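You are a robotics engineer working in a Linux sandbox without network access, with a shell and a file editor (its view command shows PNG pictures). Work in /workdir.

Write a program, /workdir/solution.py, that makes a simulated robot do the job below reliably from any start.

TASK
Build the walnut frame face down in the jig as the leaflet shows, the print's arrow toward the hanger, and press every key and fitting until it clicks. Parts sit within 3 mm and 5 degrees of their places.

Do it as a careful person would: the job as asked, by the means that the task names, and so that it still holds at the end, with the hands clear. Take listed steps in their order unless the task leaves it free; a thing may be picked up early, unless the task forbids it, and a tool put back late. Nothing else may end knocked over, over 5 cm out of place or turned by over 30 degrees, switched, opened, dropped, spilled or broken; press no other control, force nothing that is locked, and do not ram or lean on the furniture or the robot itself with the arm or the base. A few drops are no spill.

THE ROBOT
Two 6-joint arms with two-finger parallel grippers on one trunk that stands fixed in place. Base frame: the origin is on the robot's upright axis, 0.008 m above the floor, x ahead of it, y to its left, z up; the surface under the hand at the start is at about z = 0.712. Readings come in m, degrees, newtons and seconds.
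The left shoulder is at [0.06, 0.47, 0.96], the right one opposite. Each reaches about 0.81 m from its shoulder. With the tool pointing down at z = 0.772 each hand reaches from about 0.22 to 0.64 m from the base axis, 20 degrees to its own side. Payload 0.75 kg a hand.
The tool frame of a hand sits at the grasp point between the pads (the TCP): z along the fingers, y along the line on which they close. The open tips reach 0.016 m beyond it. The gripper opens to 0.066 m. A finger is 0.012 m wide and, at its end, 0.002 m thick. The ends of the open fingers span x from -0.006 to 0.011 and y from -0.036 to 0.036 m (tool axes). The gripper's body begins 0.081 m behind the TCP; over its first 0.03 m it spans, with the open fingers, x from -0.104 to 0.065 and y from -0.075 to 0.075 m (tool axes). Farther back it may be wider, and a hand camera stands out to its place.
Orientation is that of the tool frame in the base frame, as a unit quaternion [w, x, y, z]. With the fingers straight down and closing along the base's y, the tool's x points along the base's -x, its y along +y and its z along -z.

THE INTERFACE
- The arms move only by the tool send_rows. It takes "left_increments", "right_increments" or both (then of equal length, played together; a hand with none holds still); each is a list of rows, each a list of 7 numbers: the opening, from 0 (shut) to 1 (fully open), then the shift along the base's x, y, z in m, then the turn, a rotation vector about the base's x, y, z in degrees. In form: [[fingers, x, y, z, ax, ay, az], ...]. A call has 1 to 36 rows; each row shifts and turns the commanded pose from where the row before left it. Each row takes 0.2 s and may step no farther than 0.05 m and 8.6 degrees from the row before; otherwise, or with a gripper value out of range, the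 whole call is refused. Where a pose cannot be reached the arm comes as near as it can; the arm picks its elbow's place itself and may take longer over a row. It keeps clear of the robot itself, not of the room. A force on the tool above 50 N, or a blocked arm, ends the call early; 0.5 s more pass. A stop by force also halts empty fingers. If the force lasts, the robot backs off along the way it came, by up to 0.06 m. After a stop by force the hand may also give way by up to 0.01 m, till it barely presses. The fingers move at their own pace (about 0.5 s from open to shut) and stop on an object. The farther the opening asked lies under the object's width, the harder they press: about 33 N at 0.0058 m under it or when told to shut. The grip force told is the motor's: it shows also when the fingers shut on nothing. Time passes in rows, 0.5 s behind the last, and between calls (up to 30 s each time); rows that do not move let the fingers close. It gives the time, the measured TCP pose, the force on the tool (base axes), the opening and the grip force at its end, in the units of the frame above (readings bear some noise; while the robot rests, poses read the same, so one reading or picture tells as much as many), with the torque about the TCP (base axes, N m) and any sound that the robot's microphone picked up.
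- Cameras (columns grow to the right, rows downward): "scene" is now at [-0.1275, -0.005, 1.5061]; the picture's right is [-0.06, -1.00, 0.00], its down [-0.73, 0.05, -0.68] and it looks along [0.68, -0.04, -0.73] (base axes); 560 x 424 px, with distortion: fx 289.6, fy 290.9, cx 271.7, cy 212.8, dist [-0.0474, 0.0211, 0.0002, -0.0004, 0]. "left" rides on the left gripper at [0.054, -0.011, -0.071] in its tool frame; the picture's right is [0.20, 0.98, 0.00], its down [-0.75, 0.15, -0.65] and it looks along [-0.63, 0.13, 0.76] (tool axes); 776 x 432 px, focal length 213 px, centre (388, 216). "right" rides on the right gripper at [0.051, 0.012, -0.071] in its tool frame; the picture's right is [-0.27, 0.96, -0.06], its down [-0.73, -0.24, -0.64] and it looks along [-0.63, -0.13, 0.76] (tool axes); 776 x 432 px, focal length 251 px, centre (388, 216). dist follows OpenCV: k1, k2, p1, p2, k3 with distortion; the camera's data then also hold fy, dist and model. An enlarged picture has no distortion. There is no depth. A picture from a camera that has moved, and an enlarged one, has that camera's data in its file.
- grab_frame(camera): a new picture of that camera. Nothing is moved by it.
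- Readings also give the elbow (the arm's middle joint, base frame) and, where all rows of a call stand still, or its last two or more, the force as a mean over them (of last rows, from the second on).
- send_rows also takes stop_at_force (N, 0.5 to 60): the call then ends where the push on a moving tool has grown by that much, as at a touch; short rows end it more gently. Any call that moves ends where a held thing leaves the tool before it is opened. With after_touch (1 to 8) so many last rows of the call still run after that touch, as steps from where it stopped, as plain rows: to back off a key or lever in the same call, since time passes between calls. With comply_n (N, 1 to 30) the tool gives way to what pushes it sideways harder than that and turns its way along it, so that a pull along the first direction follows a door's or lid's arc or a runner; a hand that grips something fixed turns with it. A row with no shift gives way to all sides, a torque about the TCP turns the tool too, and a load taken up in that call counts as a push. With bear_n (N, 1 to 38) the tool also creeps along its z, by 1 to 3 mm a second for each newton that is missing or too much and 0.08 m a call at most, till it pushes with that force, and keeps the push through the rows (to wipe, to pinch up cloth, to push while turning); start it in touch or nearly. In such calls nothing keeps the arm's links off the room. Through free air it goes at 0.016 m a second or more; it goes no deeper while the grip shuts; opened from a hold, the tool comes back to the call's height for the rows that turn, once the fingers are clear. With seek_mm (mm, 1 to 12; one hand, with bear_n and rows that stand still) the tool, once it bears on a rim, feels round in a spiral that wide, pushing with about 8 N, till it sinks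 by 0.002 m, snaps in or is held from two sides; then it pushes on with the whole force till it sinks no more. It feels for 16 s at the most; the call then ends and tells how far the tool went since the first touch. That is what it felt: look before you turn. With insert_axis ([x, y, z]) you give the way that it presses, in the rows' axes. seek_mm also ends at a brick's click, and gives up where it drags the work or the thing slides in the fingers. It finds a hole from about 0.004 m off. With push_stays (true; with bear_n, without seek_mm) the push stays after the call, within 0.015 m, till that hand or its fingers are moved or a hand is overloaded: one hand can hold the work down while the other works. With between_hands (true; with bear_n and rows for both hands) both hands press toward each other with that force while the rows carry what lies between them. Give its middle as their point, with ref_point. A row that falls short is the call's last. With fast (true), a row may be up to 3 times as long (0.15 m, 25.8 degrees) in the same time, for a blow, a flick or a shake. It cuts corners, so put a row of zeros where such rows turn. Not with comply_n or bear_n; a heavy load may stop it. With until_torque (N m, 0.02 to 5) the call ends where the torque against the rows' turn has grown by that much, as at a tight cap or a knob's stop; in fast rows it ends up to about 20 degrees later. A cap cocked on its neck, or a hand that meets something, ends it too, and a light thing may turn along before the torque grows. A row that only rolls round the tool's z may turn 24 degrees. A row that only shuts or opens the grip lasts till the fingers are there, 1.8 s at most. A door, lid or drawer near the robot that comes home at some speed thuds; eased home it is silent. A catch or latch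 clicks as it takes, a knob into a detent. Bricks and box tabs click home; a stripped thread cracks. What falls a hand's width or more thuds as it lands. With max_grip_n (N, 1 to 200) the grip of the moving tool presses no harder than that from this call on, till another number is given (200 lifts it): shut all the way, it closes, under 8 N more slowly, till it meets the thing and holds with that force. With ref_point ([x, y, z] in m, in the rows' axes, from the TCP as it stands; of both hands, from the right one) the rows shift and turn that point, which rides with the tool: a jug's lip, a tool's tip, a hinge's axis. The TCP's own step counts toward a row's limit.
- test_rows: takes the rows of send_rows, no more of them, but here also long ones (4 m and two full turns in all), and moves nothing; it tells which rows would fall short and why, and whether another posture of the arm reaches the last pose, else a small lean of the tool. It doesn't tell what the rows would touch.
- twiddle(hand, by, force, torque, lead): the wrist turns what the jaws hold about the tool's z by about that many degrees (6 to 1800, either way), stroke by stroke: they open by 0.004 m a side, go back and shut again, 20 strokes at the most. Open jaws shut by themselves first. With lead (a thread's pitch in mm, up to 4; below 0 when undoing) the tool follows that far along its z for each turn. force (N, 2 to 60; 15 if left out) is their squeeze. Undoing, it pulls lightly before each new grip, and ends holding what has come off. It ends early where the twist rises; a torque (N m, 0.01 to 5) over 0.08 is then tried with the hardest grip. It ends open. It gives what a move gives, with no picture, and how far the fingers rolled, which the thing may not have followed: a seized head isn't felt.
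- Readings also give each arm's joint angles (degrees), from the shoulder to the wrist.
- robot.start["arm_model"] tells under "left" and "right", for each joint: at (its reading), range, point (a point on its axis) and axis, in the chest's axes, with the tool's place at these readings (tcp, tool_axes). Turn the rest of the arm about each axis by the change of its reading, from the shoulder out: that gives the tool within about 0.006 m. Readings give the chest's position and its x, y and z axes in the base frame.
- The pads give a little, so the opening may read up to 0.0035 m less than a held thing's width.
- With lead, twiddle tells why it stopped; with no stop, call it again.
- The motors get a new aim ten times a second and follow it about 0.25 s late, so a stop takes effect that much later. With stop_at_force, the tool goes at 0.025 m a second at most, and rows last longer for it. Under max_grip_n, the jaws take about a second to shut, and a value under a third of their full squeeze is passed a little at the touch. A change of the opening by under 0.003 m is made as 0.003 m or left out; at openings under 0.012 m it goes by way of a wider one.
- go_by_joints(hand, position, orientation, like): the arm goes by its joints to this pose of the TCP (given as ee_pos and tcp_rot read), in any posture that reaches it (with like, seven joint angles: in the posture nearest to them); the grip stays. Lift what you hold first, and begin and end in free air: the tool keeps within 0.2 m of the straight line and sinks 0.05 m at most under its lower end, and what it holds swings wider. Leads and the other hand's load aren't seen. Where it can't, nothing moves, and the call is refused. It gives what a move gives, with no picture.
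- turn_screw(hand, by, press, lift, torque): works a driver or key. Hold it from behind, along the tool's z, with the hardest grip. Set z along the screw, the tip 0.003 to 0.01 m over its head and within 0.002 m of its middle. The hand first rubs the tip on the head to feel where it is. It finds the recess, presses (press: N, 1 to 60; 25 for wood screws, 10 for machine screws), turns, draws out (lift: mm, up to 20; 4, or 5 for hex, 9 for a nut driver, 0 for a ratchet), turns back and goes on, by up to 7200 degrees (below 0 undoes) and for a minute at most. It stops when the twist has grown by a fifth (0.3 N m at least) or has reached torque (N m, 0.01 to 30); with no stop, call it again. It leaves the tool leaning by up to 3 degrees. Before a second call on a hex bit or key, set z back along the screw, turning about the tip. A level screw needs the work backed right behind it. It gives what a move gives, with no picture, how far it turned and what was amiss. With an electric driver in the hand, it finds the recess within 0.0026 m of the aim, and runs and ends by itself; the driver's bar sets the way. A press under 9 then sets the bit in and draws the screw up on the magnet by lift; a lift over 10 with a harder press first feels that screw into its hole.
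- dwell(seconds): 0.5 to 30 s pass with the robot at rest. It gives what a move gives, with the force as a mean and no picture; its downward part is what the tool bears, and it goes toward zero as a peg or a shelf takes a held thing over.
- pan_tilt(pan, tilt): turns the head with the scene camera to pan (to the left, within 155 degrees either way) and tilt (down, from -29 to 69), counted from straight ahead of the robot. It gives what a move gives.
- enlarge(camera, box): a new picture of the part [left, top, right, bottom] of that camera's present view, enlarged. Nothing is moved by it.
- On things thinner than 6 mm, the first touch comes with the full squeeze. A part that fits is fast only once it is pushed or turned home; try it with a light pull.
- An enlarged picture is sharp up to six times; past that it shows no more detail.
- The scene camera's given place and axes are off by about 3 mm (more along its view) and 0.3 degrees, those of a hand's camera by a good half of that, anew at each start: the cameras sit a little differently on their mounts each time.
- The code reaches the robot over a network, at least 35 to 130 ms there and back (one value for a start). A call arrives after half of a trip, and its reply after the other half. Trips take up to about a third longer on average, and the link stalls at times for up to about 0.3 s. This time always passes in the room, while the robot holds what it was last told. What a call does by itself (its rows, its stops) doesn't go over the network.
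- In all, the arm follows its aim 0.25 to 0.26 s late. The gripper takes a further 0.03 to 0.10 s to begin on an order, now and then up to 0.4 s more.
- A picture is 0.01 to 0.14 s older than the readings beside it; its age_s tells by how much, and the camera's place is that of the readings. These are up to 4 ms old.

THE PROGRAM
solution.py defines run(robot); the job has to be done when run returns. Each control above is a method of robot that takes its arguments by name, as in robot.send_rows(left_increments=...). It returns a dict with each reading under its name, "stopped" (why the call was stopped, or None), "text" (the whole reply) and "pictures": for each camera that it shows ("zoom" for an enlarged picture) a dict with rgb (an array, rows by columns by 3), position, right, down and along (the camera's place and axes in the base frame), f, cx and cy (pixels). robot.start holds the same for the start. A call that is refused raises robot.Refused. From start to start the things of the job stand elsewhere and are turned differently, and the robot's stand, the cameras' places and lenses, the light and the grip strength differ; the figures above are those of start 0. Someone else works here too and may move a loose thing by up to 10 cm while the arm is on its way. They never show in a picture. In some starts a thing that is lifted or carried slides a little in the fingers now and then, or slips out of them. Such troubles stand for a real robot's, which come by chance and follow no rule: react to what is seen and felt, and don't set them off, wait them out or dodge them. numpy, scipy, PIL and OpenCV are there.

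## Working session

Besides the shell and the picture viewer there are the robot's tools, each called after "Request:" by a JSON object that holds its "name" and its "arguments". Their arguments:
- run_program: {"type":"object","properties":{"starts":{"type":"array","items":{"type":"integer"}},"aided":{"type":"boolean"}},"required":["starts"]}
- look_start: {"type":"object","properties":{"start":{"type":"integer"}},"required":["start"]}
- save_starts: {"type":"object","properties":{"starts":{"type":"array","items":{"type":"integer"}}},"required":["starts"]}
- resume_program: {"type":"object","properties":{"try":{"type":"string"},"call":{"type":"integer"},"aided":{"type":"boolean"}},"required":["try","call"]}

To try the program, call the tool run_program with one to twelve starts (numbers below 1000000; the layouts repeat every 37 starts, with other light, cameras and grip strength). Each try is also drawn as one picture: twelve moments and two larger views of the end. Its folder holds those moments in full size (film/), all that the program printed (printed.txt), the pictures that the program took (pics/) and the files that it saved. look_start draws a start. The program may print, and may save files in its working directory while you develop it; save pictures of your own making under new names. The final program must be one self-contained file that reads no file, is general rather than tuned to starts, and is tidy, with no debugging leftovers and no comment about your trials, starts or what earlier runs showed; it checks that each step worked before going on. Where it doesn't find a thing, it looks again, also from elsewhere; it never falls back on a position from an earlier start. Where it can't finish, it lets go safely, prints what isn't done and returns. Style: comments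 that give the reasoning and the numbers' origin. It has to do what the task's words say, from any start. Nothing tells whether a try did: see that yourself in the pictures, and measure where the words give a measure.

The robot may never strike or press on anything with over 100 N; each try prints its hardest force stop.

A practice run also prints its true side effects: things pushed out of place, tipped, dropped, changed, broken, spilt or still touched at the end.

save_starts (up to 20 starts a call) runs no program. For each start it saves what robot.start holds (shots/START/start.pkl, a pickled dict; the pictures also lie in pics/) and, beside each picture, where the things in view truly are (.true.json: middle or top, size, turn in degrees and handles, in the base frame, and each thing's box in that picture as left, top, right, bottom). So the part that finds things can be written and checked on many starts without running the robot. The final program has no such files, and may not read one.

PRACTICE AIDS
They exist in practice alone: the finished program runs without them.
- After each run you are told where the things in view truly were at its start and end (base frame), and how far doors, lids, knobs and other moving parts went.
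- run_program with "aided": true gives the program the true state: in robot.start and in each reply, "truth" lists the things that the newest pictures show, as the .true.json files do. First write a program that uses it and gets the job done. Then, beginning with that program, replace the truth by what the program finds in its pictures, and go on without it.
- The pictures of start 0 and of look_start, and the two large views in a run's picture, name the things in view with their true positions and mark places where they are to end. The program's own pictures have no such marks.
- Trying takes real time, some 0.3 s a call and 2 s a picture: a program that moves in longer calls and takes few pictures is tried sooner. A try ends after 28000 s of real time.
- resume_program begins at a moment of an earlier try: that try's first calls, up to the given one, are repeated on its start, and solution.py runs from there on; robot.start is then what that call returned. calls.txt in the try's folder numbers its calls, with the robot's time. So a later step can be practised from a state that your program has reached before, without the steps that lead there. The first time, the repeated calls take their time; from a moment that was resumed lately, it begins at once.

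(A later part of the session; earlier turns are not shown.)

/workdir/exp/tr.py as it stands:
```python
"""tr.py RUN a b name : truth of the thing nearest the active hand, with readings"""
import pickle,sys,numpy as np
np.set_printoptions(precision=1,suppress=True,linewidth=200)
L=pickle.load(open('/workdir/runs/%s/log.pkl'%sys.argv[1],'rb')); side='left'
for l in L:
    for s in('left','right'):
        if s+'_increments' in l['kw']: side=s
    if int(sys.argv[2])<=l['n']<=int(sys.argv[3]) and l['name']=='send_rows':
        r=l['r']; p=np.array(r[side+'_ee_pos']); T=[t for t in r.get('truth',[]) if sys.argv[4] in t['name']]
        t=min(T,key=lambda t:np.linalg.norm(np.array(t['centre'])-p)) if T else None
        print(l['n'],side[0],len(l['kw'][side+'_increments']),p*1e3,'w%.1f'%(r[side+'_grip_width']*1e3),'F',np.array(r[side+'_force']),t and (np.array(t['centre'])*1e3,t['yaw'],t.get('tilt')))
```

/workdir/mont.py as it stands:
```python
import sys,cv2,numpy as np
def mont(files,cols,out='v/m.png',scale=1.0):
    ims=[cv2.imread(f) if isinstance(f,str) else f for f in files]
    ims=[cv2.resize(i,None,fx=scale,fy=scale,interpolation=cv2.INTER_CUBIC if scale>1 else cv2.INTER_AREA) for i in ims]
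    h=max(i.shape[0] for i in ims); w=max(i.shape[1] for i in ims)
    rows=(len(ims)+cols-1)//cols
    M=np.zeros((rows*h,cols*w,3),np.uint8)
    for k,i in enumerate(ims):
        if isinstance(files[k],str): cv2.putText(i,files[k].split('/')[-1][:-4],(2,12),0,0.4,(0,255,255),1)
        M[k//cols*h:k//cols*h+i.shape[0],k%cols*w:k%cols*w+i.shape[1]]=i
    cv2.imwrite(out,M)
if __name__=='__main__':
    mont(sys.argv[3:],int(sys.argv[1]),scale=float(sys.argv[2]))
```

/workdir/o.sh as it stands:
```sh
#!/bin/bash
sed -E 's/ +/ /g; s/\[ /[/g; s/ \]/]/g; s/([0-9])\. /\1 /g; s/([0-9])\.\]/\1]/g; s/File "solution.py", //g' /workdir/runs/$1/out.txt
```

```bash
cd /workdir && cat src/30_vision.py
```

```text
# ---------------------------------------------------------------------------------------------
# Vision. The models' visible edges are drawn into a picture, and poses are moved until these
# edges lie on the picture's own.
# ---------------------------------------------------------------------------------------------

TABLE, FINGER, UNKNOWN, GLASS = (MATERIALS.index(m) for m in ("table", "finger", "unknown", "glass"))
# Log brightness (played down, since shadows change it), red - green and yellow - blue.
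OPPONENT = np.array([[0.12, 0.12, 0.12], [1, -1, 0], [0.5, 0.5, -1]], np.float32)


def opponent(rgb):
    return np.log(np.asarray(rgb, np.float32) + 10) @ OPPONENT.T


LOOKS = opponent([COLOURS[m] for m in MATERIALS])


class View:
    """A picture without distortion. T is the pose of what carries the camera, mount its pose on that."""

    def __init__(self, picture, T=None, mount=np.eye(4), hand=None):
        self.rgb = picture["rgb"].astype(np.float32)
        self.size = np.array(self.rgb.shape[1::-1])
        self.f, self.centre = picture["f"], np.array([picture["cx"], picture["cy"]]) - 0.5
        self.T = camera_pose(picture) if T is None else T
        self.mount, self.hand = mount, hand

    @property
    def camera(self):
        return self.T @ self.mount

    def outer(self, body):
        """Camera from the frame in which the body's pose is given."""
        return inv(self.mount if body.hand is not None and body.hand == self.hand else self.camera)

    def pixels(self, X):
        return self.centre + self.f * X[..., :2] / np.maximum(X[..., 2:], 1e-4)

    def project(self, points):
        return self.pixels(apply(inv(self.camera), points))

    def rays(self, uv):
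        xy = (np.asarray(uv, float) - self.centre) / self.f
        return np.concatenate([xy, np.ones_like(xy[..., :1])], -1)

    def on_plane(self, uv, z):
        C = self.camera
        d = self.rays(uv) @ C[:3, :3].T
        return C[:3, 3] + d * (z - C[2, 3]) / np.minimum(d[..., 2:], -1e-3)

    def inside(self, uv, margin=0):
        return ((uv >= margin) & (uv <= self.size - 1 - margin)).all(-1)

    def sample(self, uv):
        return cv2.remap(self.rgb, uv.astype(np.float32), None, cv2.INTER_LINEAR, borderMode=cv2.BORDER_REPLICATE)

    def cast(self, bodies, uv):
        """Depth, material and normal of what each pixel would show; the table where nothing is hit."""
        rays = self.rays(uv)
        n = len(rays)
        depth, material, normal = np.full(n, 9.0), np.full(n, TABLE), np.zeros((n, 3))
        length2 = (rays ** 2).sum(1)
        for body in bodies:
            T = self.outer(body) @ body.T
            c = apply(T, body.shape.centre)
            near = np.flatnonzero(c @ c - (rays @ c) ** 2 / length2 < body.shape.radius ** 2)
            if not len(near):
                continue
            eye, local = inv(T)[:3, 3], rays[near] @ T[:3, :3]
            for solid in body.shape.solids:
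                c = solid.centre - eye
                some = np.flatnonzero(c @ c - (local @ c) ** 2 / length2[near] < solid.radius ** 2)
                if not len(some):
                    continue
                slope = local[some] @ solid.normals.T + 1e-15
                t = -(solid.normals @ eye + solid.offsets) / slope
                entries = np.where(slope < 0, t, -9)
                face, entry = entries.argmax(1), entries.max(1)
                index = near[some]
                hit = (entry <= np.where(slope > 0, t, 9).min(1)) & (entry > 0) & (entry < depth[index])
                index = index[hit]
                depth[index], material[index] = entry[hit], solid.material
                normal[index] = solid.normals[face[hit]] @ T[:3, :3].T
        return depth, material, normal


class Edges:
    """The edge points of one body that should show in a view, among the other bodies."""

    def __init__(self, view, body, bodies, spacing=3.0):
        self.view, self.body = view, body
        T = view.outer(body) @ body.T
        X = apply(T, body.shape.points)
        uv = view.pixels(X)
        index = np.flatnonzero((X[:, 2] > 0.02) & view.inside(uv, 4))
        X, uv = X[index], uv[index]
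        step = view.pixels(X + 1e-4 * body.shape.directions[index] @ T[:3, :3].T) - uv
        normal = unit(step)[:, ::-1] * (1, -1)
        solid = [b for b in bodies if b is body or b.kind != "pane"]      # the pane hides nothing
        keep = np.flatnonzero(view.cast(solid, uv)[0] > X[:, 2] - 0.4 * MM)
        index, X, uv, normal = index[keep], X[keep], uv[keep], normal[keep]
        # What lies just beside each point, and a little farther out, tells what kind of edge it is.
        beside = uv + np.array([-3, -0.2, 0.2, 3])[:, None, None] * normal
        depth, material, facing = view.cast(solid, beside.reshape(-1, 2))
        depth, material, facing = depth.reshape(4, -1), material.reshape(4, -1), facing.reshape(4, -1, 3)
        alike = (facing[:-1] * facing[1:]).sum(-1)
        border = material[1] != material[2]
        crease = (alike[1] < 0.85) & (alike[0] > 0.9) & (alike[2] > 0.9)
        blind = (material == UNKNOWN) | ((material == FINGER) & (body.kind != "fingers"))
        keep = np.flatnonzero((border | (crease & (body.kind not in ("fingers", "pane")))) & ~blind.any(0))
        cell = np.floor(uv[keep] / spacing) @ (1, 4096)
        keep = keep[np.unique(cell, return_index=True)[1]]
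        self.index, self.X, self.uv, self.normal = index[keep], X[keep], uv[keep], normal[keep]
        self.border = border[keep]
        self.step = LOOKS[material[2, keep]] - LOOKS[material[1, keep]]
        self.step[(material[1:3, keep] == GLASS).any(0)] *= 0.55     # it only tints what lies behind it

    def __len__(self):
        return len(self.index)

    def measure(self, reach, count=4):
        """Along each normal, find the likeliest few edges: their offsets (pixels) and merits (0 to 1)."""
        r = int(reach) + 4
        along = self.normal[:, ::-1] * (1, -1)
        grid = self.uv[:, None] + np.arange(-r, r + 1)[:, None] * self.normal[:, None]
        profile = np.mean([self.view.sample(grid + k * along[:, None]) for k in (-2, -1, 0, 1, 2)], 0)
        change = profile[:, 2:] - profile[:, :-2]
        grey = change.mean(-1, keepdims=True)
        slope = np.sqrt(grey[..., 0] ** 2 + 2 * ((change - grey) ** 2).sum(-1))
        before, peak, after = slope[:, 1:-3], slope[:, 2:-2], slope[:, 3:-1]
        # A contrast of a fifth counts as half a sure edge; grain gives about a twentieth.
        contrast = peak / (profile[:, 3:-3].mean(-1) + 25)
        merit = contrast ** 2 / (contrast ** 2 + 0.12 ** 2) * ((peak >= before) & (peak > after))
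        looks = opponent(profile)
        seen = (looks[:, 6:] + looks[:, 5:-1] - looks[:, 1:-5] - looks[:, :-6]) / 2
        size = (self.step ** 2).sum(1)[:, None]
        agrees = (seen * self.step[:, None]).sum(-1) / np.maximum(size, 1e-6)
        merit *= np.where(size > 0.02, np.clip(0.15 + agrees / 0.45, 0.03, 1), 0.7)
        best = np.argsort(-merit, 1)[:, :count]
        before, peak, after, self.merit = (np.take_along_axis(a, best, 1) for a in (before, peak, after, merit))
        self.offset = best - (r - 3) + np.clip((after - before) / np.maximum(4 * peak - 2 * before - 2 * after, 1e-6), -.5, .5)

    def support(self, within=1.2):
        """For each point, how surely the picture has an edge there."""
        return (self.merit * (np.abs(self.offset) < within + 0.25 * MM * self.view.f / self.X[:, 2:])).max(1)

    def gradient(self):
        """Pixels along the normal for each metre that a point moves, in camera axes."""
        X, n = self.X, self.normal
        return self.view.f / X[:, 2:] * np.c_[n, -(n * X[:, :2]).sum(1) / X[:, 2]]

    def jacobian(self, outer, T):
        """Pixels along the normal for a twist of pose T, which is given in the frame `outer`."""
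        g = self.gradient() @ outer[:3, :3]
        return np.c_[g, np.cross(apply(inv(outer), self.X) - T[:3, 3], g)]


def spread(xy=0.0, z=0.0, tilt=0.0, yaw=0.0):
    """Standard deviations of a pose, given in mm and degrees, as columns of twists."""
    return np.diag([xy * MM, xy * MM, z * MM, tilt * DEG, tilt * DEG, yaw * DEG])


def fit(views, bodies, used, free, reaches=(12, 4)):
    """Move the free things until the used bodies' edges match the views.

    free lists (things, spread): bodies or views that move together, and how far they may be off.
    Returns, for each used body, the share of its edge points found in the pictures and their number.
    """
    start = [[thing.T.copy() for thing in things] for things, _ in free]
    cuts = np.cumsum([0] + [s.shape[1] for _, s in free])
    z = np.zeros(cuts[-1])
    found = {body: [np.zeros(0)] for body in used}
    for reach in reaches:
        sets = [e for e in (Edges(v, b, bodies) for v in views for b in used) if len(e)]
        if not sets:
            break
        blocks = []
        for e in sets:
            e.measure(reach)
            J = np.zeros((len(e), len(z)))
            for k, (things, basis) in enumerate(free):
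                rides = e.body.hand is not None and e.body.hand == e.view.hand
                sign = (e.body in things) - (e.view in things and not rides)
                if sign:
                    J[:, cuts[k]:cuts[k + 1]] = sign * e.jacobian(e.view.outer(e.body), things[0].T) @ basis
            blocks.append(J)
        J = np.concatenate(blocks)
        offset, merit = np.concatenate([e.offset for e in sets]), np.concatenate([e.merit for e in sets])
        # An edge is good to a third of a pixel and the model to 0.15 mm. Neighbouring points share
        # these errors, so that a body counts for about 25 independent points at most.
        noise = np.concatenate([np.hypot(0.35, 0.15 * MM * e.view.f / e.X[:, 2]) for e in sets])
        share = np.concatenate([np.full(len(e), 1 / (3 + len(e) / 25)) for e in sets])
        z0 = z.copy()
        for width in np.geomspace(reach * 0.7, 0.7, 14):
            sigma = np.hypot(width, noise)[:, None]
            w = merit * np.exp(-0.5 * ((offset - (J @ (z - z0))[:, None]) / sigma) ** 2)
            total = w.sum(1)
            aim = (w * offset).sum(1) / (total + 1e-12) + J @ z0
            w = total / (total + 0.25) * share / (noise ** 2 + (0.2 * width) ** 2)
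            z = np.linalg.solve((J.T * w) @ J + np.eye(len(z)), (J.T * w) @ aim)
        fit.information = (J.T * w) @ J + np.eye(len(z))
        for k, (things, basis) in enumerate(free):
            move = nudged(start[k][0], basis @ z[cuts[k]:cuts[k + 1]]) @ inv(start[k][0])
            for thing, T in zip(things, start[k]):
                thing.T = move @ T
        found = {body: [np.zeros(0)] for body in used}
        for e, block in zip(sets, blocks):
            e.offset = e.offset - (block @ (z - z0))[:, None]
            found[e.body].append(e.support() > 0.3)
    found = {body: np.concatenate(f) for body, f in found.items()}
    return {body: (f.sum() / max(len(f), 1), len(f)) for body, f in found.items()}


def slide(view, sets, reach, coarse=2):
    """The pixel shift, up to reach, at which these edge points match best, and that match (0 to 1)."""
    if getattr(view, "coarse", None) != coarse:
        small = cv2.resize(view.rgb, None, fx=1 / coarse, fy=1 / coarse, interpolation=cv2.INTER_AREA)
        looks = cv2.GaussianBlur(opponent(small), (0, 0), 1.0)
        view.coarse = coarse
        view.slopes = np.dstack([cv2.Sobel(looks, -1, 1, 0), cv2.Sobel(looks, -1, 0, 1)]) * (3.2 / 8)
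    uv, normal, step = (np.concatenate([getattr(e, a) for e in sets]) for a in ("uv", "normal", "step"))
    size = (step ** 2).sum(1)
    some = np.flatnonzero(size > 0.02)
    if len(some) < 8:
        return np.zeros(2), 0.0
    some = some[::len(some) // 120 + 1]
    r = int(reach / coarse) + 1
    padded = np.pad(view.slopes, ((r, r + 1), (r, r + 1), (0, 0)))
    score = np.zeros((2 * r + 1, 2 * r + 1), np.float32)
    for i in some:
        u, v = np.round((uv[i] + 0.5) / coarse - 0.5).astype(int)
        weights = (np.outer(normal[i], step[i]).ravel() / size[i]).astype(np.float32)
        score += np.clip(padded[v:v + 2 * r + 1, u:u + 2 * r + 1] @ weights, -0.2, 0.5)
    v, u = np.unravel_index(score.argmax(), score.shape)
    return (np.array([u, v]) - r) * float(coarse), float(score.max()) / len(some) / 0.5


def aim_camera(view, bodies, used, reach, rolls=(0,), scales=(1,)):
    """A coarse search for the camera's own error: all shifts, at some rolls and distances."""
    T0, best = view.T, (-1, view.T)
    eye, focus = view.camera[:3, 3], np.mean([b.middle for b in used], 0)
    for roll, scale in itertools.product(rolls, scales):
        view.T = shift(focus + (eye - focus) * scale) @ turn(unit(focus - eye) * roll * DEG) @ shift(-eye) @ T0
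        sets = [Edges(view, b, bodies, 6) for b in used]
        move, score = slide(view, sets, reach)
        if score > best[0] and sum(map(len, sets)):
            mean = np.concatenate([e.uv for e in sets]).mean(0)
            a, b = unit(view.rays([mean + move, mean]))
            best = score, view.camera @ turn(np.cross(a, b)) @ inv(view.mount)
    view.T = best[1]
    return best[0]


def camera_pose(picture):
    return pose(orthonormal(np.c_[picture["right"], picture["down"], picture["along"]]), picture["position"])


def read_pose(reply, side):
    w, *v = reply[side + "_tcp_rot"]
    return pose(rot(2 * math.atan2(norm(v), w) * unit(v)), reply[side + "_ee_pos"])



def stitched(pictures):
    """One view from enlarged tiles that were taken from one place."""
    f = pictures[0]["f"]
    corners = np.array([(np.array(c) - (p["cx"], p["cy"])) * f / p["f"]
                        for p in pictures for c in ((0, 0), p["rgb"].shape[1::-1])])
    origin, size = corners.min(0), tuple(np.ptp(corners, axis=0).astype(int).tolist())
    rgb = np.zeros((size[1], size[0], 3), np.uint8)
    for p in pictures:
        k = f / p["f"]
        M = np.c_[k * np.eye(2), k * (0.5 - np.array([p["cx"], p["cy"]])) - origin - 0.5]
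        covered = cv2.warpAffine(np.ones(p["rgb"].shape[:2], np.uint8), M, size, flags=cv2.INTER_NEAREST) > 0
        rgb[covered] = cv2.warpAffine(p["rgb"], M, size, flags=cv2.INTER_CUBIC, borderMode=cv2.BORDER_REPLICATE)[covered]
    return View(dict(pictures[0], rgb=rgb, cx=-origin[0], cy=-origin[1]))
```

```bash
cd /workdir && ./o.sh 030_start13 | sed -n '/^\[22[0-9] /,/^\[262/p' | cut -c1-170 | head -32; python3 exp/tr.py 030_start13 222 256 key | cut -c1-130 | sed -E 's/ +/ /g; s/array//'; echo; ./o.sh 030_start4 | sed -n '/^\[17[0-9] /,/^\[204/p' | grep -v look| cut -c1-170 | head -30; python3 exp/tr.py 030_start4 172 206 key | cut -c1-130| sed -E 's/ +/ /g; s/array//'
```

```text
[222 316s] look r [-0.1 0.1 0.9 0 0 0] jig 0.00/0 | key 0.92/99 [0.9 -0.4 0]
[225 317s] lower 2 [-0.3 -0.5 0.1 -0.1 -0.1 -0.1] [-6.3 -4.6 2]
[226 319s] width 7.3 of 8.2 20.0
[229 325s] look r [-0 -0.1 0 -0.1 -0.2 -0.1] jig 0.87/138 | key* 0.36/59 [-1.7 0.2 0 0.3 -0.3 0.2] | short 0.96/93 [-0 0.8 0.3] | long 0.82/371 [0.4 1 -0]
[230 326s] lower 1 [0.2 0.8 0.4 -0.1 -0.3 0.3] [-5.7 -4.8 2.3]
[232 327s] look r [-0.5 0.4 0.2 0.1 0.2 0.1] jig 0.85/129 | key* 0.75/60 [-1.8 0.3 -0.6 0.6 -0.1 -0.9] | short 0.89/112 [0 0 -0] | long 0.83/342 [-0 0 -0]
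[235 330s] look r [-0.1 -0.4 -0.1 0.1 -0.1 0.1] jig 0.85/132 | key* 0.84/57 [0.4 0.1 -1 0.1 -0.4 -0.5] | short 0.83/115 [0.4 0.6 -0.1] | long 0.84/315 [0.3 0.1 0.2]
[235 330s] IN 0 [0.32 0.6 5.51 -0.31 -0.94 0.11] [-1.3 -2 6.5] 0
[238 334s] look r [0.1 0.1 0.1 -0.1 0.2 -0.2] jig 0.88/131 | key* 0.82/56 [0.1 0 -0.2 0 -0.1 -0.4] | short 0.81/113 [0.1 -0.3 0.2] | long 0.81/323 [0.3 0.1 0.2]
[238 334s] IN 1.5 [0.06 0.69 5.74 -0.41 -0.59 0.21] [0 -1.3 6.4] 0
[241 339s] look r [-0.2 0.1 0.3 -0.1 0 0.1] jig 0.84/129 | key* 0.81/59 [-0 0.1 0.1 0.3 -0.4 -0] | short 0.85/106 [-0.7 -0.6 -0.2] | long 0.81/338 [-0.3 -0.4 -0.2]
[241 339s] IN 2.5 [1.76 0.42 5.81 -0.93 -0.89 0.47] [-0.1 -0.8 5.9] 0
[244 344s] look r [0 0.1 0 -0 -0.1 0] jig 0.87/131 | key* 0.80/59 [0.2 0 -0.3 0.3 0.4 -0] | short 0.84/115 [-0.3 -0.2 0] | long 0.82/336 [0.3 0.3 0.1]
[244 344s] IN 3.5 [1.48 0.42 5.99 -1.11 0.22 0.21] [0.6 1.3 6.4] 0
[247 350s] look r [-0.3 0.2 0.2 0 0.1 -0] jig 0.88/128 | key* 0.78/60 [-0 -0 -0 0.1 0.2 0.1] | short 0.87/115 [-0 -0 0.1] | long 0.82/352 [-0.1 -0.3 -0.2]
[247 350s] IN 2 [2.47 0.22 6.03 -1.18 0.45 0.05] [4.6 4.7 11] 0
[250 354s] look r [0.3 -0.1 0 0 -0.1 -0] jig 0.88/129 | key* 0.72/60 [0.1 0 -0.2 0.1 0 0.1] | short 0.85/104 [0.1 0 0] | long 0.83/335 [-0.5 -0.3 -0.1]
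[250 355s] IN 3 [1.35 -0.12 6.13 -1.29 1.39 -0.08] [1.6 2.4 6.4] 0
[253 360s] look r [-0.3 -0 -0.5 0.1 -0.3 0] jig 0.89/130 | key* 0.77/57 [-0.1 -0.1 0.2 -0.2 0.5 0.2] | short 0.45/98 [1 1.4 0.1] | long 0.80/333 [0.4 0.3 0.3]
[253 360s] IN 4.5 [-0.4 0.89 5.61 -0.97 2.17 -0.28] [-0.6 0 9.8] 0
[253 360s] TROUBLE the key did not go into its seat
[261 377s] take key right (0, 34, 0, 8.5) [327 103 727]
[264 379s] look r [-0.8 -0 0.5 0 0.1 0] jig 1.00/17 | key 1.00/101 [-0.3 0.4 0.1]
[266 380s] lower 1 [0.1 0.3 0.1 0.2 0.2 -0.1] [-1.7 -5.9 2.5]
[267 381s] width 7.3 of 8.2 20.0
[270 387s] look r [-0.4 0.1 0.3 -0.1 0.1 -0.1] jig 0.83/132 | key* 0.99/72 [-0.2 -0.1 -0.1 -0 0.5 0.1] | short 0.97/104 [-0.2 -0.8 -0.1] | long 0.82/375 [0.2 0.3 0.1]
[272 389s] lower 2 [-0.3 0.1 -0.7 0.5 -0.2 -0.5] [2.2 1.3 1.8]
[274 390s] look r [-0.1 -0.1 -0.2 0 -0.1 -0.1] jig 0.87/127 | key* 1.00/73 [0.2 0.1 -0.2 0.1 0.4 0.1] | short 0.92/105 [-0.1 -0.1 0] | long 0.82/350 [-0.1 0 0]
[277 393s] look r [-0.3 0.3 0.3 0.1 -0.1 0.1] jig 0.82/130 | key* 1.00/60 [0.2 0 -0.1 -0.1 0.4 0] | short 0.86/113 [-0.2 -0.1 0.2] | long 0.83/332 [0.5 0.1 -0.1]
[277 393s] IN 0 [0.33 0.28 2.56 -0.09 0.18 0.22] [-1.5 -3.1 9.6] 0
[280 399s] look r [0.4 -0 -0.3 0 -0 -0.2] jig 0.81/131 | key* 0.95/37 [0.1 0 -0.2 0.1 0 0.1] | short 0.82/120 [-0.1 -0.2 -0.2] | long 0.82/296 [-0.9 -0.1 -0.1]
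[280 399s] IN 1.5 [-0.95 -0.09 -0.74 0 0.71 0.32] [0.1 -0.4 5.2] 0
223 r 2 [595.4 -84.8 762.5] w17.9 F [-7.4 -5.8 3.2] (([604., -86., 733.]), 107.0, 0)
224 r 2 [595.9 -81.6 749.7] w17.9 F [-7.6 -7.1 2.4] (([604., -86., 733.]), 107.0, 0)
225 r 2 [596.5 -82.8 749.6] w17.6 F [-6.3 -4.6 2. ] (([604., -86., 733.]), 107.0, 0)
226 r 3 [596.7 -82.8 749.9] w7.3 F [ 0. -0.1 2.5] (([608., -87., 735.]), 109.0, 22)
227 r 19 [531.3 0.8 801.4] w7.2 F [1.8 2.5 1.7] (([540., 4., 788.]), -179.0, 14)
230 r 2 [531. 0.3 789.2] w7.2 F [-5.7 -4.8 2.3] (([540., 3., 775.]), -178.0, 13)
233 r 4 [532.1 1.3 786.7] w7.2 F [-1.3 -2. 6.5] (([541., 4., 773.]), -179.0, 14)
236 r 9 [532.4 1.2 786.8] w7.2 F [ 0. -1.3 6.4] (([541., 4., 773.]), -179.0, 13)
239 r 10 [533.4 1.4 786.7] w7.2 F [-0.1 -0.8 5.9] (([542., 4., 773.]), -179.0, 13)
242 r 9 [533.8 1.5 786.8] w7.2 F [0.6 1.3 6.4] (([542., 5., 773.]), -179.0, 13)
245 r 10 [534.8 1.7 786.6] w7.2 F [ 4.6 4.7 11. ] (([543., 5., 773.]), -179.0, 13)
248 r 9 [534.1 0.9 786.7] w7.2 F [1.6 2.4 6.4] (([542., 4., 773.]), -179.0, 12)
251 r 10 [533.3 1.2 786.9] w7.2 F [-0.6 0. 9.8] (([541., 4., 773.]), -179.0, 11)
254 l 3 [ 240.5 572.7 1030.2] w66.0 F [-0.1 -0.8 3.1] (([543., 192., 761.]), 89.0, 1)
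255 l 6 [ 239.3 572. 1060.5] w66.0 F [-2.2 -1.6 -2.9] (([543., 192., 761.]), 90.0, 1)
256 r 3 [533.4 1.2 786.9] w7.2 F [0.4 1.1 9. ] (([541., 4., 773.]), -179.0, 11)

[174 282s] lower 2 [-0.1 -1 -0.5 0.1 -0.2 -0] [-3.4 -2.2 1.4]
[175 283s] width 7.7 of 8.7 33.2
[180 289s] lower 2 [-0.3 0.5 -0.8 0.2 0 -0] [-3.5 -5.1 1]
[185 293s] IN 0 [-1.89 -0.92 2.71 -0.2 -0.02 -0.05] [1.3 2.2 2.1] 0
[188 298s] IN 1.5 [0.04 -0.97 3.21 -0.27 -0.47 0.14] [-3.8 -6.3 5.2] 0
[191 303s] IN 2.5 [-0.05 -0.81 3.43 -0.46 -0.36 0.26] [0.4 -1.2 3.2] 0
[194 308s] IN 3.5 [0.51 -0.18 3.26 -0.67 -0.45 0.2] [-2.8 -3.9 5.3] 0
[197 313s] IN 2 [-1.19 -1 3.15 -1.1 -0.33 0.18] [-2.2 -4.2 3.8] 0
[200 318s] IN 3 [-0.12 -1.16 3.27 -1.08 -0.8 -0.07] [0.3 -0.5 4.7] 0
[203 323s] IN 4.5 [-0.78 -0.52 3.32 -1.25 -0.71 -0.07] [2.3 2.3 6] 0
[203 323s] TROUBLE the key did not go into its seat
[211 336s] take key right (0, 19, 0, 8.5) [347 -66 727]
[216 340s] lower 1 [0.4 1 0.8 0.2 0.1 -0.2] [-3.1 -4.2 2.5]
[217 341s] width 7.5 of 8.7 33.3
[223 347s] lower 3 [-1.6 -2.8 -3.2 -0.4 0.1 0.3] [2.1 3.9 0.4]
[228 351s] IN 0 [-2.6 0.12 2.82 0.18 0.62 0.15] [2.1 3.9 11.1] 0
[231 355s] IN 1.5 [0.36 0.38 -2.12 0.9 -0.74 -0.06] [1.5 2.7 3.6] 0
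[235 359s] DROPPED [0.54 -0.12 1.63 0.88 -0.53 -1.41] 0
[235 359s] state saved 235
[235 359s] STEP 6 setting the keys in
[235 359s] take key right (0, 19, 0, 8.5) [401 -409 727]
[240 365s] lower 1 [1.3 0.2 -0.1 0.1 -0.6 -0.1] [-4.8 -0.7 1.9]
[241 365s] width 7.5 of 8.7 32.8
[246 373s] lower 2 [0.6 -0.7 0.1 -0.3 -0.5 0] [-8.5 -4.7 0.1]
[251 377s] IN 0 [0.91 -1.26 2.97 -0.33 -0.07 -0.27] [1.7 2 5.2] 0
[254 381s] IN 1.5 [-0.74 -0.78 2.93 -0.28 0.64 -0.52] [2.2 0.9 6.5] 0
[257 385s] IN 2.5 [0.77 -0.87 2.91 -0.26 0.27 -0.9] [-3.3 -1.6 7.4] 0
[260 389s] IN 3.5 [-0.37 0.47 -2.77 0.11 0.93 -0.87] [3.4 2.6 4.8] 0
[264 393s] DROPPED [-0.47 0.09 1.82 -0.03 0.34 -1.54] 0
[264 393s] state saved 264
172 r 3 [ 395.5 -221.2 759.1] w14.7 F [-0.3 -0.4 2.1] (([ 398., -222., 729.]), 160.0, 0)
173 r 2 [ 394.2 -222.9 745.7] w14.7 F [-1.6 -1.6 2.6] (([ 398., -222., 729.]), 160.0, 0)
174 r 2 [ 395.5 -220.8 747.1] w14.7 F [-3.4 -2.2 1.4] (([ 398., -222., 729.]), 160.0, 0)
175 r 3 [ 396. -220.5 747.4] w7.7 F [-2.8 -3.5 1.5] (([ 398., -221., 730.]), 160.0, 0)
176 r 16 [423.8 34. 793.5] w7.5 F [-3.5 -7.3 1. ] (([424., 33., 776.]), -179.0, 1)
179 r 2 [425.5 41.2 792.6] w7.5 F [ 0.1 -1.1 1.7] (([426., 41., 776.]), -179.0, 1)
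180 r 2 [425.6 38.7 791.7] w7.5 F [-3.5 -5.1 1. ] (([426., 38., 775.]), -179.0, 0)
183 r 4 [425.8 41. 787.7] w7.5 F [1.3 2.2 2.1] (([426., 41., 771.]), -179.0, 1)
186 r 10 [425. 40. 787.4] w7.5 F [-3.8 -6.3 5.2] (([426., 40., 770.]), -179.0, 0)
189 r 9 [425.3 40.5 787.4] w7.5 F [ 0.4 -1.2 3.2] (([426., 40., 771.]), -179.0, 0)
192 r 9 [425.5 40.1 787.4] w7.5 F [-2.8 -3.9 5.3] (([426., 40., 770.]), -179.0, 1)
195 r 9 [425.9 41.7 787.6] w7.5 F [-2.2 -4.2 3.8] (([426., 42., 770.]), -179.0, 1)
198 r 9 [425.2 41.1 787.4] w7.5 F [ 0.3 -0.5 4.7] (([426., 41., 771.]), -179.0, 1)
201 r 9 [426.2 41.2 787.4] w7.5 F [2.3 2.3 6. ] (([426., 41., 770.]), -179.0, 1)
204 l 3 [ 247.7 584.3 1024.7] w65.8 F [ 0.6 -0.3 2.1] (([426., 41., 770.]), -179.0, 1)
205 l 5 [ 244.9 582.5 1057.6] w65.8 F [ 1.6 1. -3.4] (([426., 41., 770.]), -179.0, 1)
206 r 3 [426.2 41.4 787.4] w7.7 F [3. 2.2 5.8] (([426., 41., 770.]), -179.0, 1)
```

```bash
cd /workdir && sed -n 1,161p src/10_geometry.py | sed -n '1,30p;85,161p'; cat rep | head -40; cat dry.sh; cat exp/sim.py
```

```text
import copy
import functools
import itertools
import math

import cv2
import numpy as np
from scipy.optimize import least_squares
from scipy.spatial import ConvexHull

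MM = 0.001
DEG = math.pi / 180
EX, EY, EZ = np.eye(3)


# ---------------------------------------------------------------------------------------------
# Geometry. A pose is a 4 x 4 matrix; lengths are in metres and angles in radians.
# ---------------------------------------------------------------------------------------------

def norm(v):
    return np.linalg.norm(v, axis=-1)


def unit(v):
    v = np.asarray(v, float)
    return v / np.maximum(norm(v), 1e-12)[..., None]


def wrap(angle, period=2 * math.pi):
    return (angle + period / 2) % period - period / 2
    return math.acos(np.clip(T[2, 2], -1, 1))


def orthonormal(R):
    U, _, V = np.linalg.svd(R)
    return U @ V


class Solid:
    """A convex piece of one material: the hull of some points."""

    def __init__(self, points, material):
        self.points = points = np.asarray(points, float)
        self.material = MATERIALS.index(material)
        hull = ConvexHull(points)
        normals = hull.equations[:, :3]
        face = np.argmax(normals @ normals.T > 0.99999, axis=1)
        planes = hull.equations[np.unique(face)]
        self.normals, self.offsets = planes[:, :3], planes[:, 3]
        edges = {tuple(sorted(np.delete(hull.simplices[i], k)))
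                 for i in range(len(face)) for k, j in enumerate(hull.neighbors[i])
                 if face[i] != face[j]}
        self.edges = points[np.array(sorted(edges))]
        self.low, self.high = points.min(0), points.max(0)
        self.centre = (self.low + self.high) / 2
        self.radius = norm(points - self.centre).max()

    def distance(self, points):
        """Signed distance to the nearest face plane: a lower bound that is negative inside."""
        return (points @ self.normals.T + self.offsets).max(-1)


class Shape:
    """Convex pieces, with points (and directions) sampled along their edges."""

    def __init__(self, solids, spacing, grain=4 * MM):
        self.solids = solids
        points, directions = [], []
        for a, b in np.concatenate([s.edges for s in solids]):
            n = max(1, int(norm(b - a) / spacing + 0.37))
            points.append(a + np.outer((np.arange(n) + 0.5) / n, b - a))
            directions.append(np.tile(unit(b - a), (n, 1)))
        self.points, self.directions = np.concatenate(points), np.concatenate(directions)
        self.corners = np.concatenate([s.points for s in solids])
        self.low, self.high = self.corners.min(0), self.corners.max(0)
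        self.centre = (self.low + self.high) / 2
        self.radius = norm(self.corners - self.centre).max()
        both = np.r_[self.corners, self.points]
        self.probes = both[np.unique(np.round(both / grain), axis=0, return_index=True)[1]]


class Body:
    """A shape at a pose: in the base frame, or in the tool frame of the hand that has it."""

    def __init__(self, kind, shape, T, hand=None):
        self.kind, self.shape, self.T, self.hand = kind, shape, T, hand

    @property
    def middle(self):
        return apply(self.T, self.shape.centre)

    def distance(self, points, limit=0.03):
        local = apply(inv(self.T), points)
        out = np.full(len(local), limit)
        near = np.flatnonzero(((local > self.shape.low - limit) & (local < self.shape.high + limit)).all(1))
        if len(near):
            out[near] = np.minimum(limit, np.min([s.distance(local[near]) for s in self.shape.solids], 0))
        return out

    def gap(self, other, limit=0.03):
        """The room between two bodies, up to limit."""
        if norm(self.middle - other.middle) > self.shape.radius + other.shape.radius + limit:
            return limit
        return min(a.distance(apply(b.T, b.shape.probes), limit).min() for a, b in ((self, other), (other, self)))

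    def at(self, T):
        return Body(self.kind, self.shape, T)
#!/usr/bin/env python3
"""stdin: '@@@ file' / old / '===' / new ...  'A...B' in old (own line '...') spans from A to B. old '$' appends."""
import sys,re,glob
for block in re.split(r'^@@@ ',sys.stdin.read(),flags=re.M)[1:]:
    name,rest=block.split('\n',1); f=name if '/' in name else glob.glob('/workdir/src/%s*'%name)[0]
    old,new=re.split(r'^===\n',rest,maxsplit=1,flags=re.M); s=open(f).read()
    if old=='$\n': open(f,'w').write(s.rstrip('\n')+'\n'+new); continue
    if new: old,new=old[:-1],new[:-1]
    parts=old.split('\n...\n')
    if s.count(parts[0])!=1: print('FAILED',s.count(parts[0]),name,repr(parts[0][:70])); open('/tmp/failed_%s.txt'%abs(hash(old)),'w').write(block); continue
    i=s.index(parts[0]); j=i+len(parts[0])
    if len(parts)>1:
        if parts[1].strip()=='$': j=len(s); new+='\n'
        elif parts[1] not in s[j:]: print('FAILED end',name,repr(parts[1][:70])); open('/tmp/failed_%s.txt'%abs(hash(old)),'w').write(block); continue
        else: j=s.index(parts[1],j)+len(parts[1])
    open(f,'w').write(s[:i]+new+s[j:])
#!/bin/bash
cd /workdir; L=${@:-$(seq 0 21) 23 24 25 26}; for k in $L; do echo $k; done | OMP_NUM_THREADS=1 xargs -P 2 -I{} sh -c 'python3 exp/f32.py {} > /tmp/dry{}.txt 2>&1'; for k in $L; do cat /tmp/dry$k.txt; done | cut -c1-260
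"""Kinematic stand-in for the robot: catches Python errors and planning failures."""
from fake import *
import dev,traceback
VERBOSE=[0]
dev.note=lambda *a:VERBOSE[0] and print(*a)
dev.snap=lambda *a,**k:None
class Sim:
    Refused=KeyError
    def __init__(s,w):
        s.w=w; s.start=w.link.robot.start; s.r=dict(w.link.readings); s.n=0; s.rows=0; w.link.robot=s
        s.q={a:a.joints for a in w.arms}; s.c={a:a.command.copy() for a in w.arms}
    def send_rows(s,**kw):
        s.n+=1; s.r=dict(s.r,stopped=None,text='',heard=None)
        for a in s.w.arms:
            rows=kw.get(a.side+'_increments')
            if not rows: continue
            T=a.nominal.tool(s.c[a])
            for r in rows:
                assert norm(r[1:4])<=0.05 and norm(r[4:])<=8.6,r
                s.rows+=1; T=nudged(T,np.r_[r[1:4],np.radians(r[4:])]); c=a.nominal.solve(T,s.c[a])
                if c is None or (c<a.nominal.low).any() or (c>a.nominal.high).any(): s.r['text']='out of reach'; print('CMD LIMIT',None if c is None else (c/DEG).round()); continue
                s.c[a]=c; s.q[a]=np.clip(s.q[a],c+a.SAG-a.PLAY,c+a.SAG+a.PLAY)
            if getattr(s,'stop',None) is not None: s.q[a]=s.stop; s.r['heard']=s.heard
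            T=a.nominal.tool(s.q[a]); v=rotvec(T); an=norm(v); s.r[a.side+'_ee_pos']=T[:3,3]; s.r[a.side+'_tcp_rot']=np.r_[np.cos(an/2),np.sin(an/2)*unit(v)]
            s.r[a.side+'_joint angles']=np.insert(s.q[a],2,0)/DEG
            o=rows[-1][0]*WIDEST
            if o==0 and getattr(s,'next_width',None): o=s.next_width
            elif o==0 and not a.held:
                P=a.trim@a.chain.tool(s.q[a]); y=np.linspace(-.03,.03,241)
                for b in s.w.bench.of(*LOOSE,*SHEETS)+[x.held.at(x.pose@x.held.T) for x in s.w.arms if x.held]:
                    for x,z in itertools.product((-1,4,9),(.0158,.013,.0115,.01)):
                        hit=y[b.distance(apply(P,np.c_[y*0+x*MM,y,y*0+z]))<0]
                        if len(hit): o=max(o,np.ptp(hit)+.00025)
            elif o==0: o=s.r[a.side+'_grip_width']
            s.r[a.side+'_grip_width']=o
        return s.r
    def grab_frame(s,camera): s.n+=1; p=s.w.lens if camera=='scene' else s.start['pictures'][camera]; return dict(pictures={camera:dict(p,rgb=p['rgb']*0)})
    def enlarge(s,camera,box): return dict(pictures=dict(zoom=s.grab_frame(camera)['pictures'][camera]))
_f=Arm.follow
def follow(self,path,push=None,*a,**k):
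    S=self.link.robot; S.stop=None if push is None else path[-1]; S.heard=None
    if push is not None and norm(push)>8: S.stop=self.joints
    if push is not None and norm(push)>29: S.heard='snap'
    r=_f(self,path,push,*a,**k); S.stop=None; return r
Arm.follow=follow
dev.fit=lambda views,bodies,used,*a,**k:{b:(1.0,200) for b in used}
Worker.spot=lambda *a:True
def tb(): print(*[l.strip()[:110].replace('File "/workdir/src/','') for l in traceback.format_exc().splitlines() if l.startswith("  File") or not l.startswith(" ")][-5:])
_rub=Arm.rub
def rub(self,offsets,force,point=TIP):
    _rub(self,offsets,force,point); return self.straight(shift(-3*MM*EZ)@self.pose,-EZ)
Arm.rub=rub
def tb(): print(*[l.strip()[:110].replace('File "/workdir/src/','').replace('.py", line',':') for l in traceback.format_exc().splitlines() if ('/src/' in l and l.startswith("  File")) or not l.startswith((" ","Trace"))][-5:])
```

```bash
cd /workdir && for r in 030_start4 030_start5 030_start13 026_start0 026_start2 026_start4 026_start5 026_start7; do ./o.sh $r | grep -E "\| buffer " | sed -E "s/^\[([0-9]+) [0-9]+s\].*\| buffer ([0-9.]+\/[0-9]+).*/\1:\2/" | tr '\n' ' ' | sed "s/^/$r /"; echo; done
```

```text
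030_start4 626:0.86/77 646:0.83/137 650:0.83/144 658:0.78/139 661:0.79/82 678:0.83/146 682:0.84/141 691:0.76/141 
030_start5 632:0.73/85 642:0.64/80 663:0.76/136 667:0.79/136 675:0.78/134 679:0.69/75 697:0.85/131 702:0.82/133 711:0.81/129 
030_start13 645:0.95/80 661:0.79/128 665:0.82/135 673:0.84/133 677:0.88/77 695:0.81/135 700:0.84/137 710:0.86/132 




026_start7 642:0.84/77 658:0.46/124 662:0.13/122 676:0.21/112 683:0.26/114 697:0.23/120 704:0.17/132 716:0.18/134 724:0.23/138 736:0.24/137 
```

```bash
cd /workdir && python3 mont.py 3 0.55 $(ls runs/026_start7/s0658* | tail -1) $(ls runs/026_start7/s0676* | tail -1) $(ls runs/030_start4/s0658* | tail -1); ls runs/030_start4/pics | tail -3; python3 - <<'EOF'
import cv2,glob,numpy as np
ims=[cv2.imread(sorted(glob.glob('/workdir/runs/030_start%d/pics/*.png'%k))[-1]) for k in(4,5,13)]
print([i.shape for i in ims])
a=np.hstack([cv2.resize(i,(426,322)) for i in ims]); m=cv2.imread('/workdir/v/m.png'); m=cv2.resize(m,(a.shape[1],int(m.shape[0]*a.shape[1]/m.shape[1])))
cv2.imwrite('/workdir/v/m.png',np.vstack([m,a]))
EOF
```

```text
789_zoom.png
792_zoom.json
792_zoom.png
[(420, 560, 3), (420, 560, 3), (420, 560, 3)]
```

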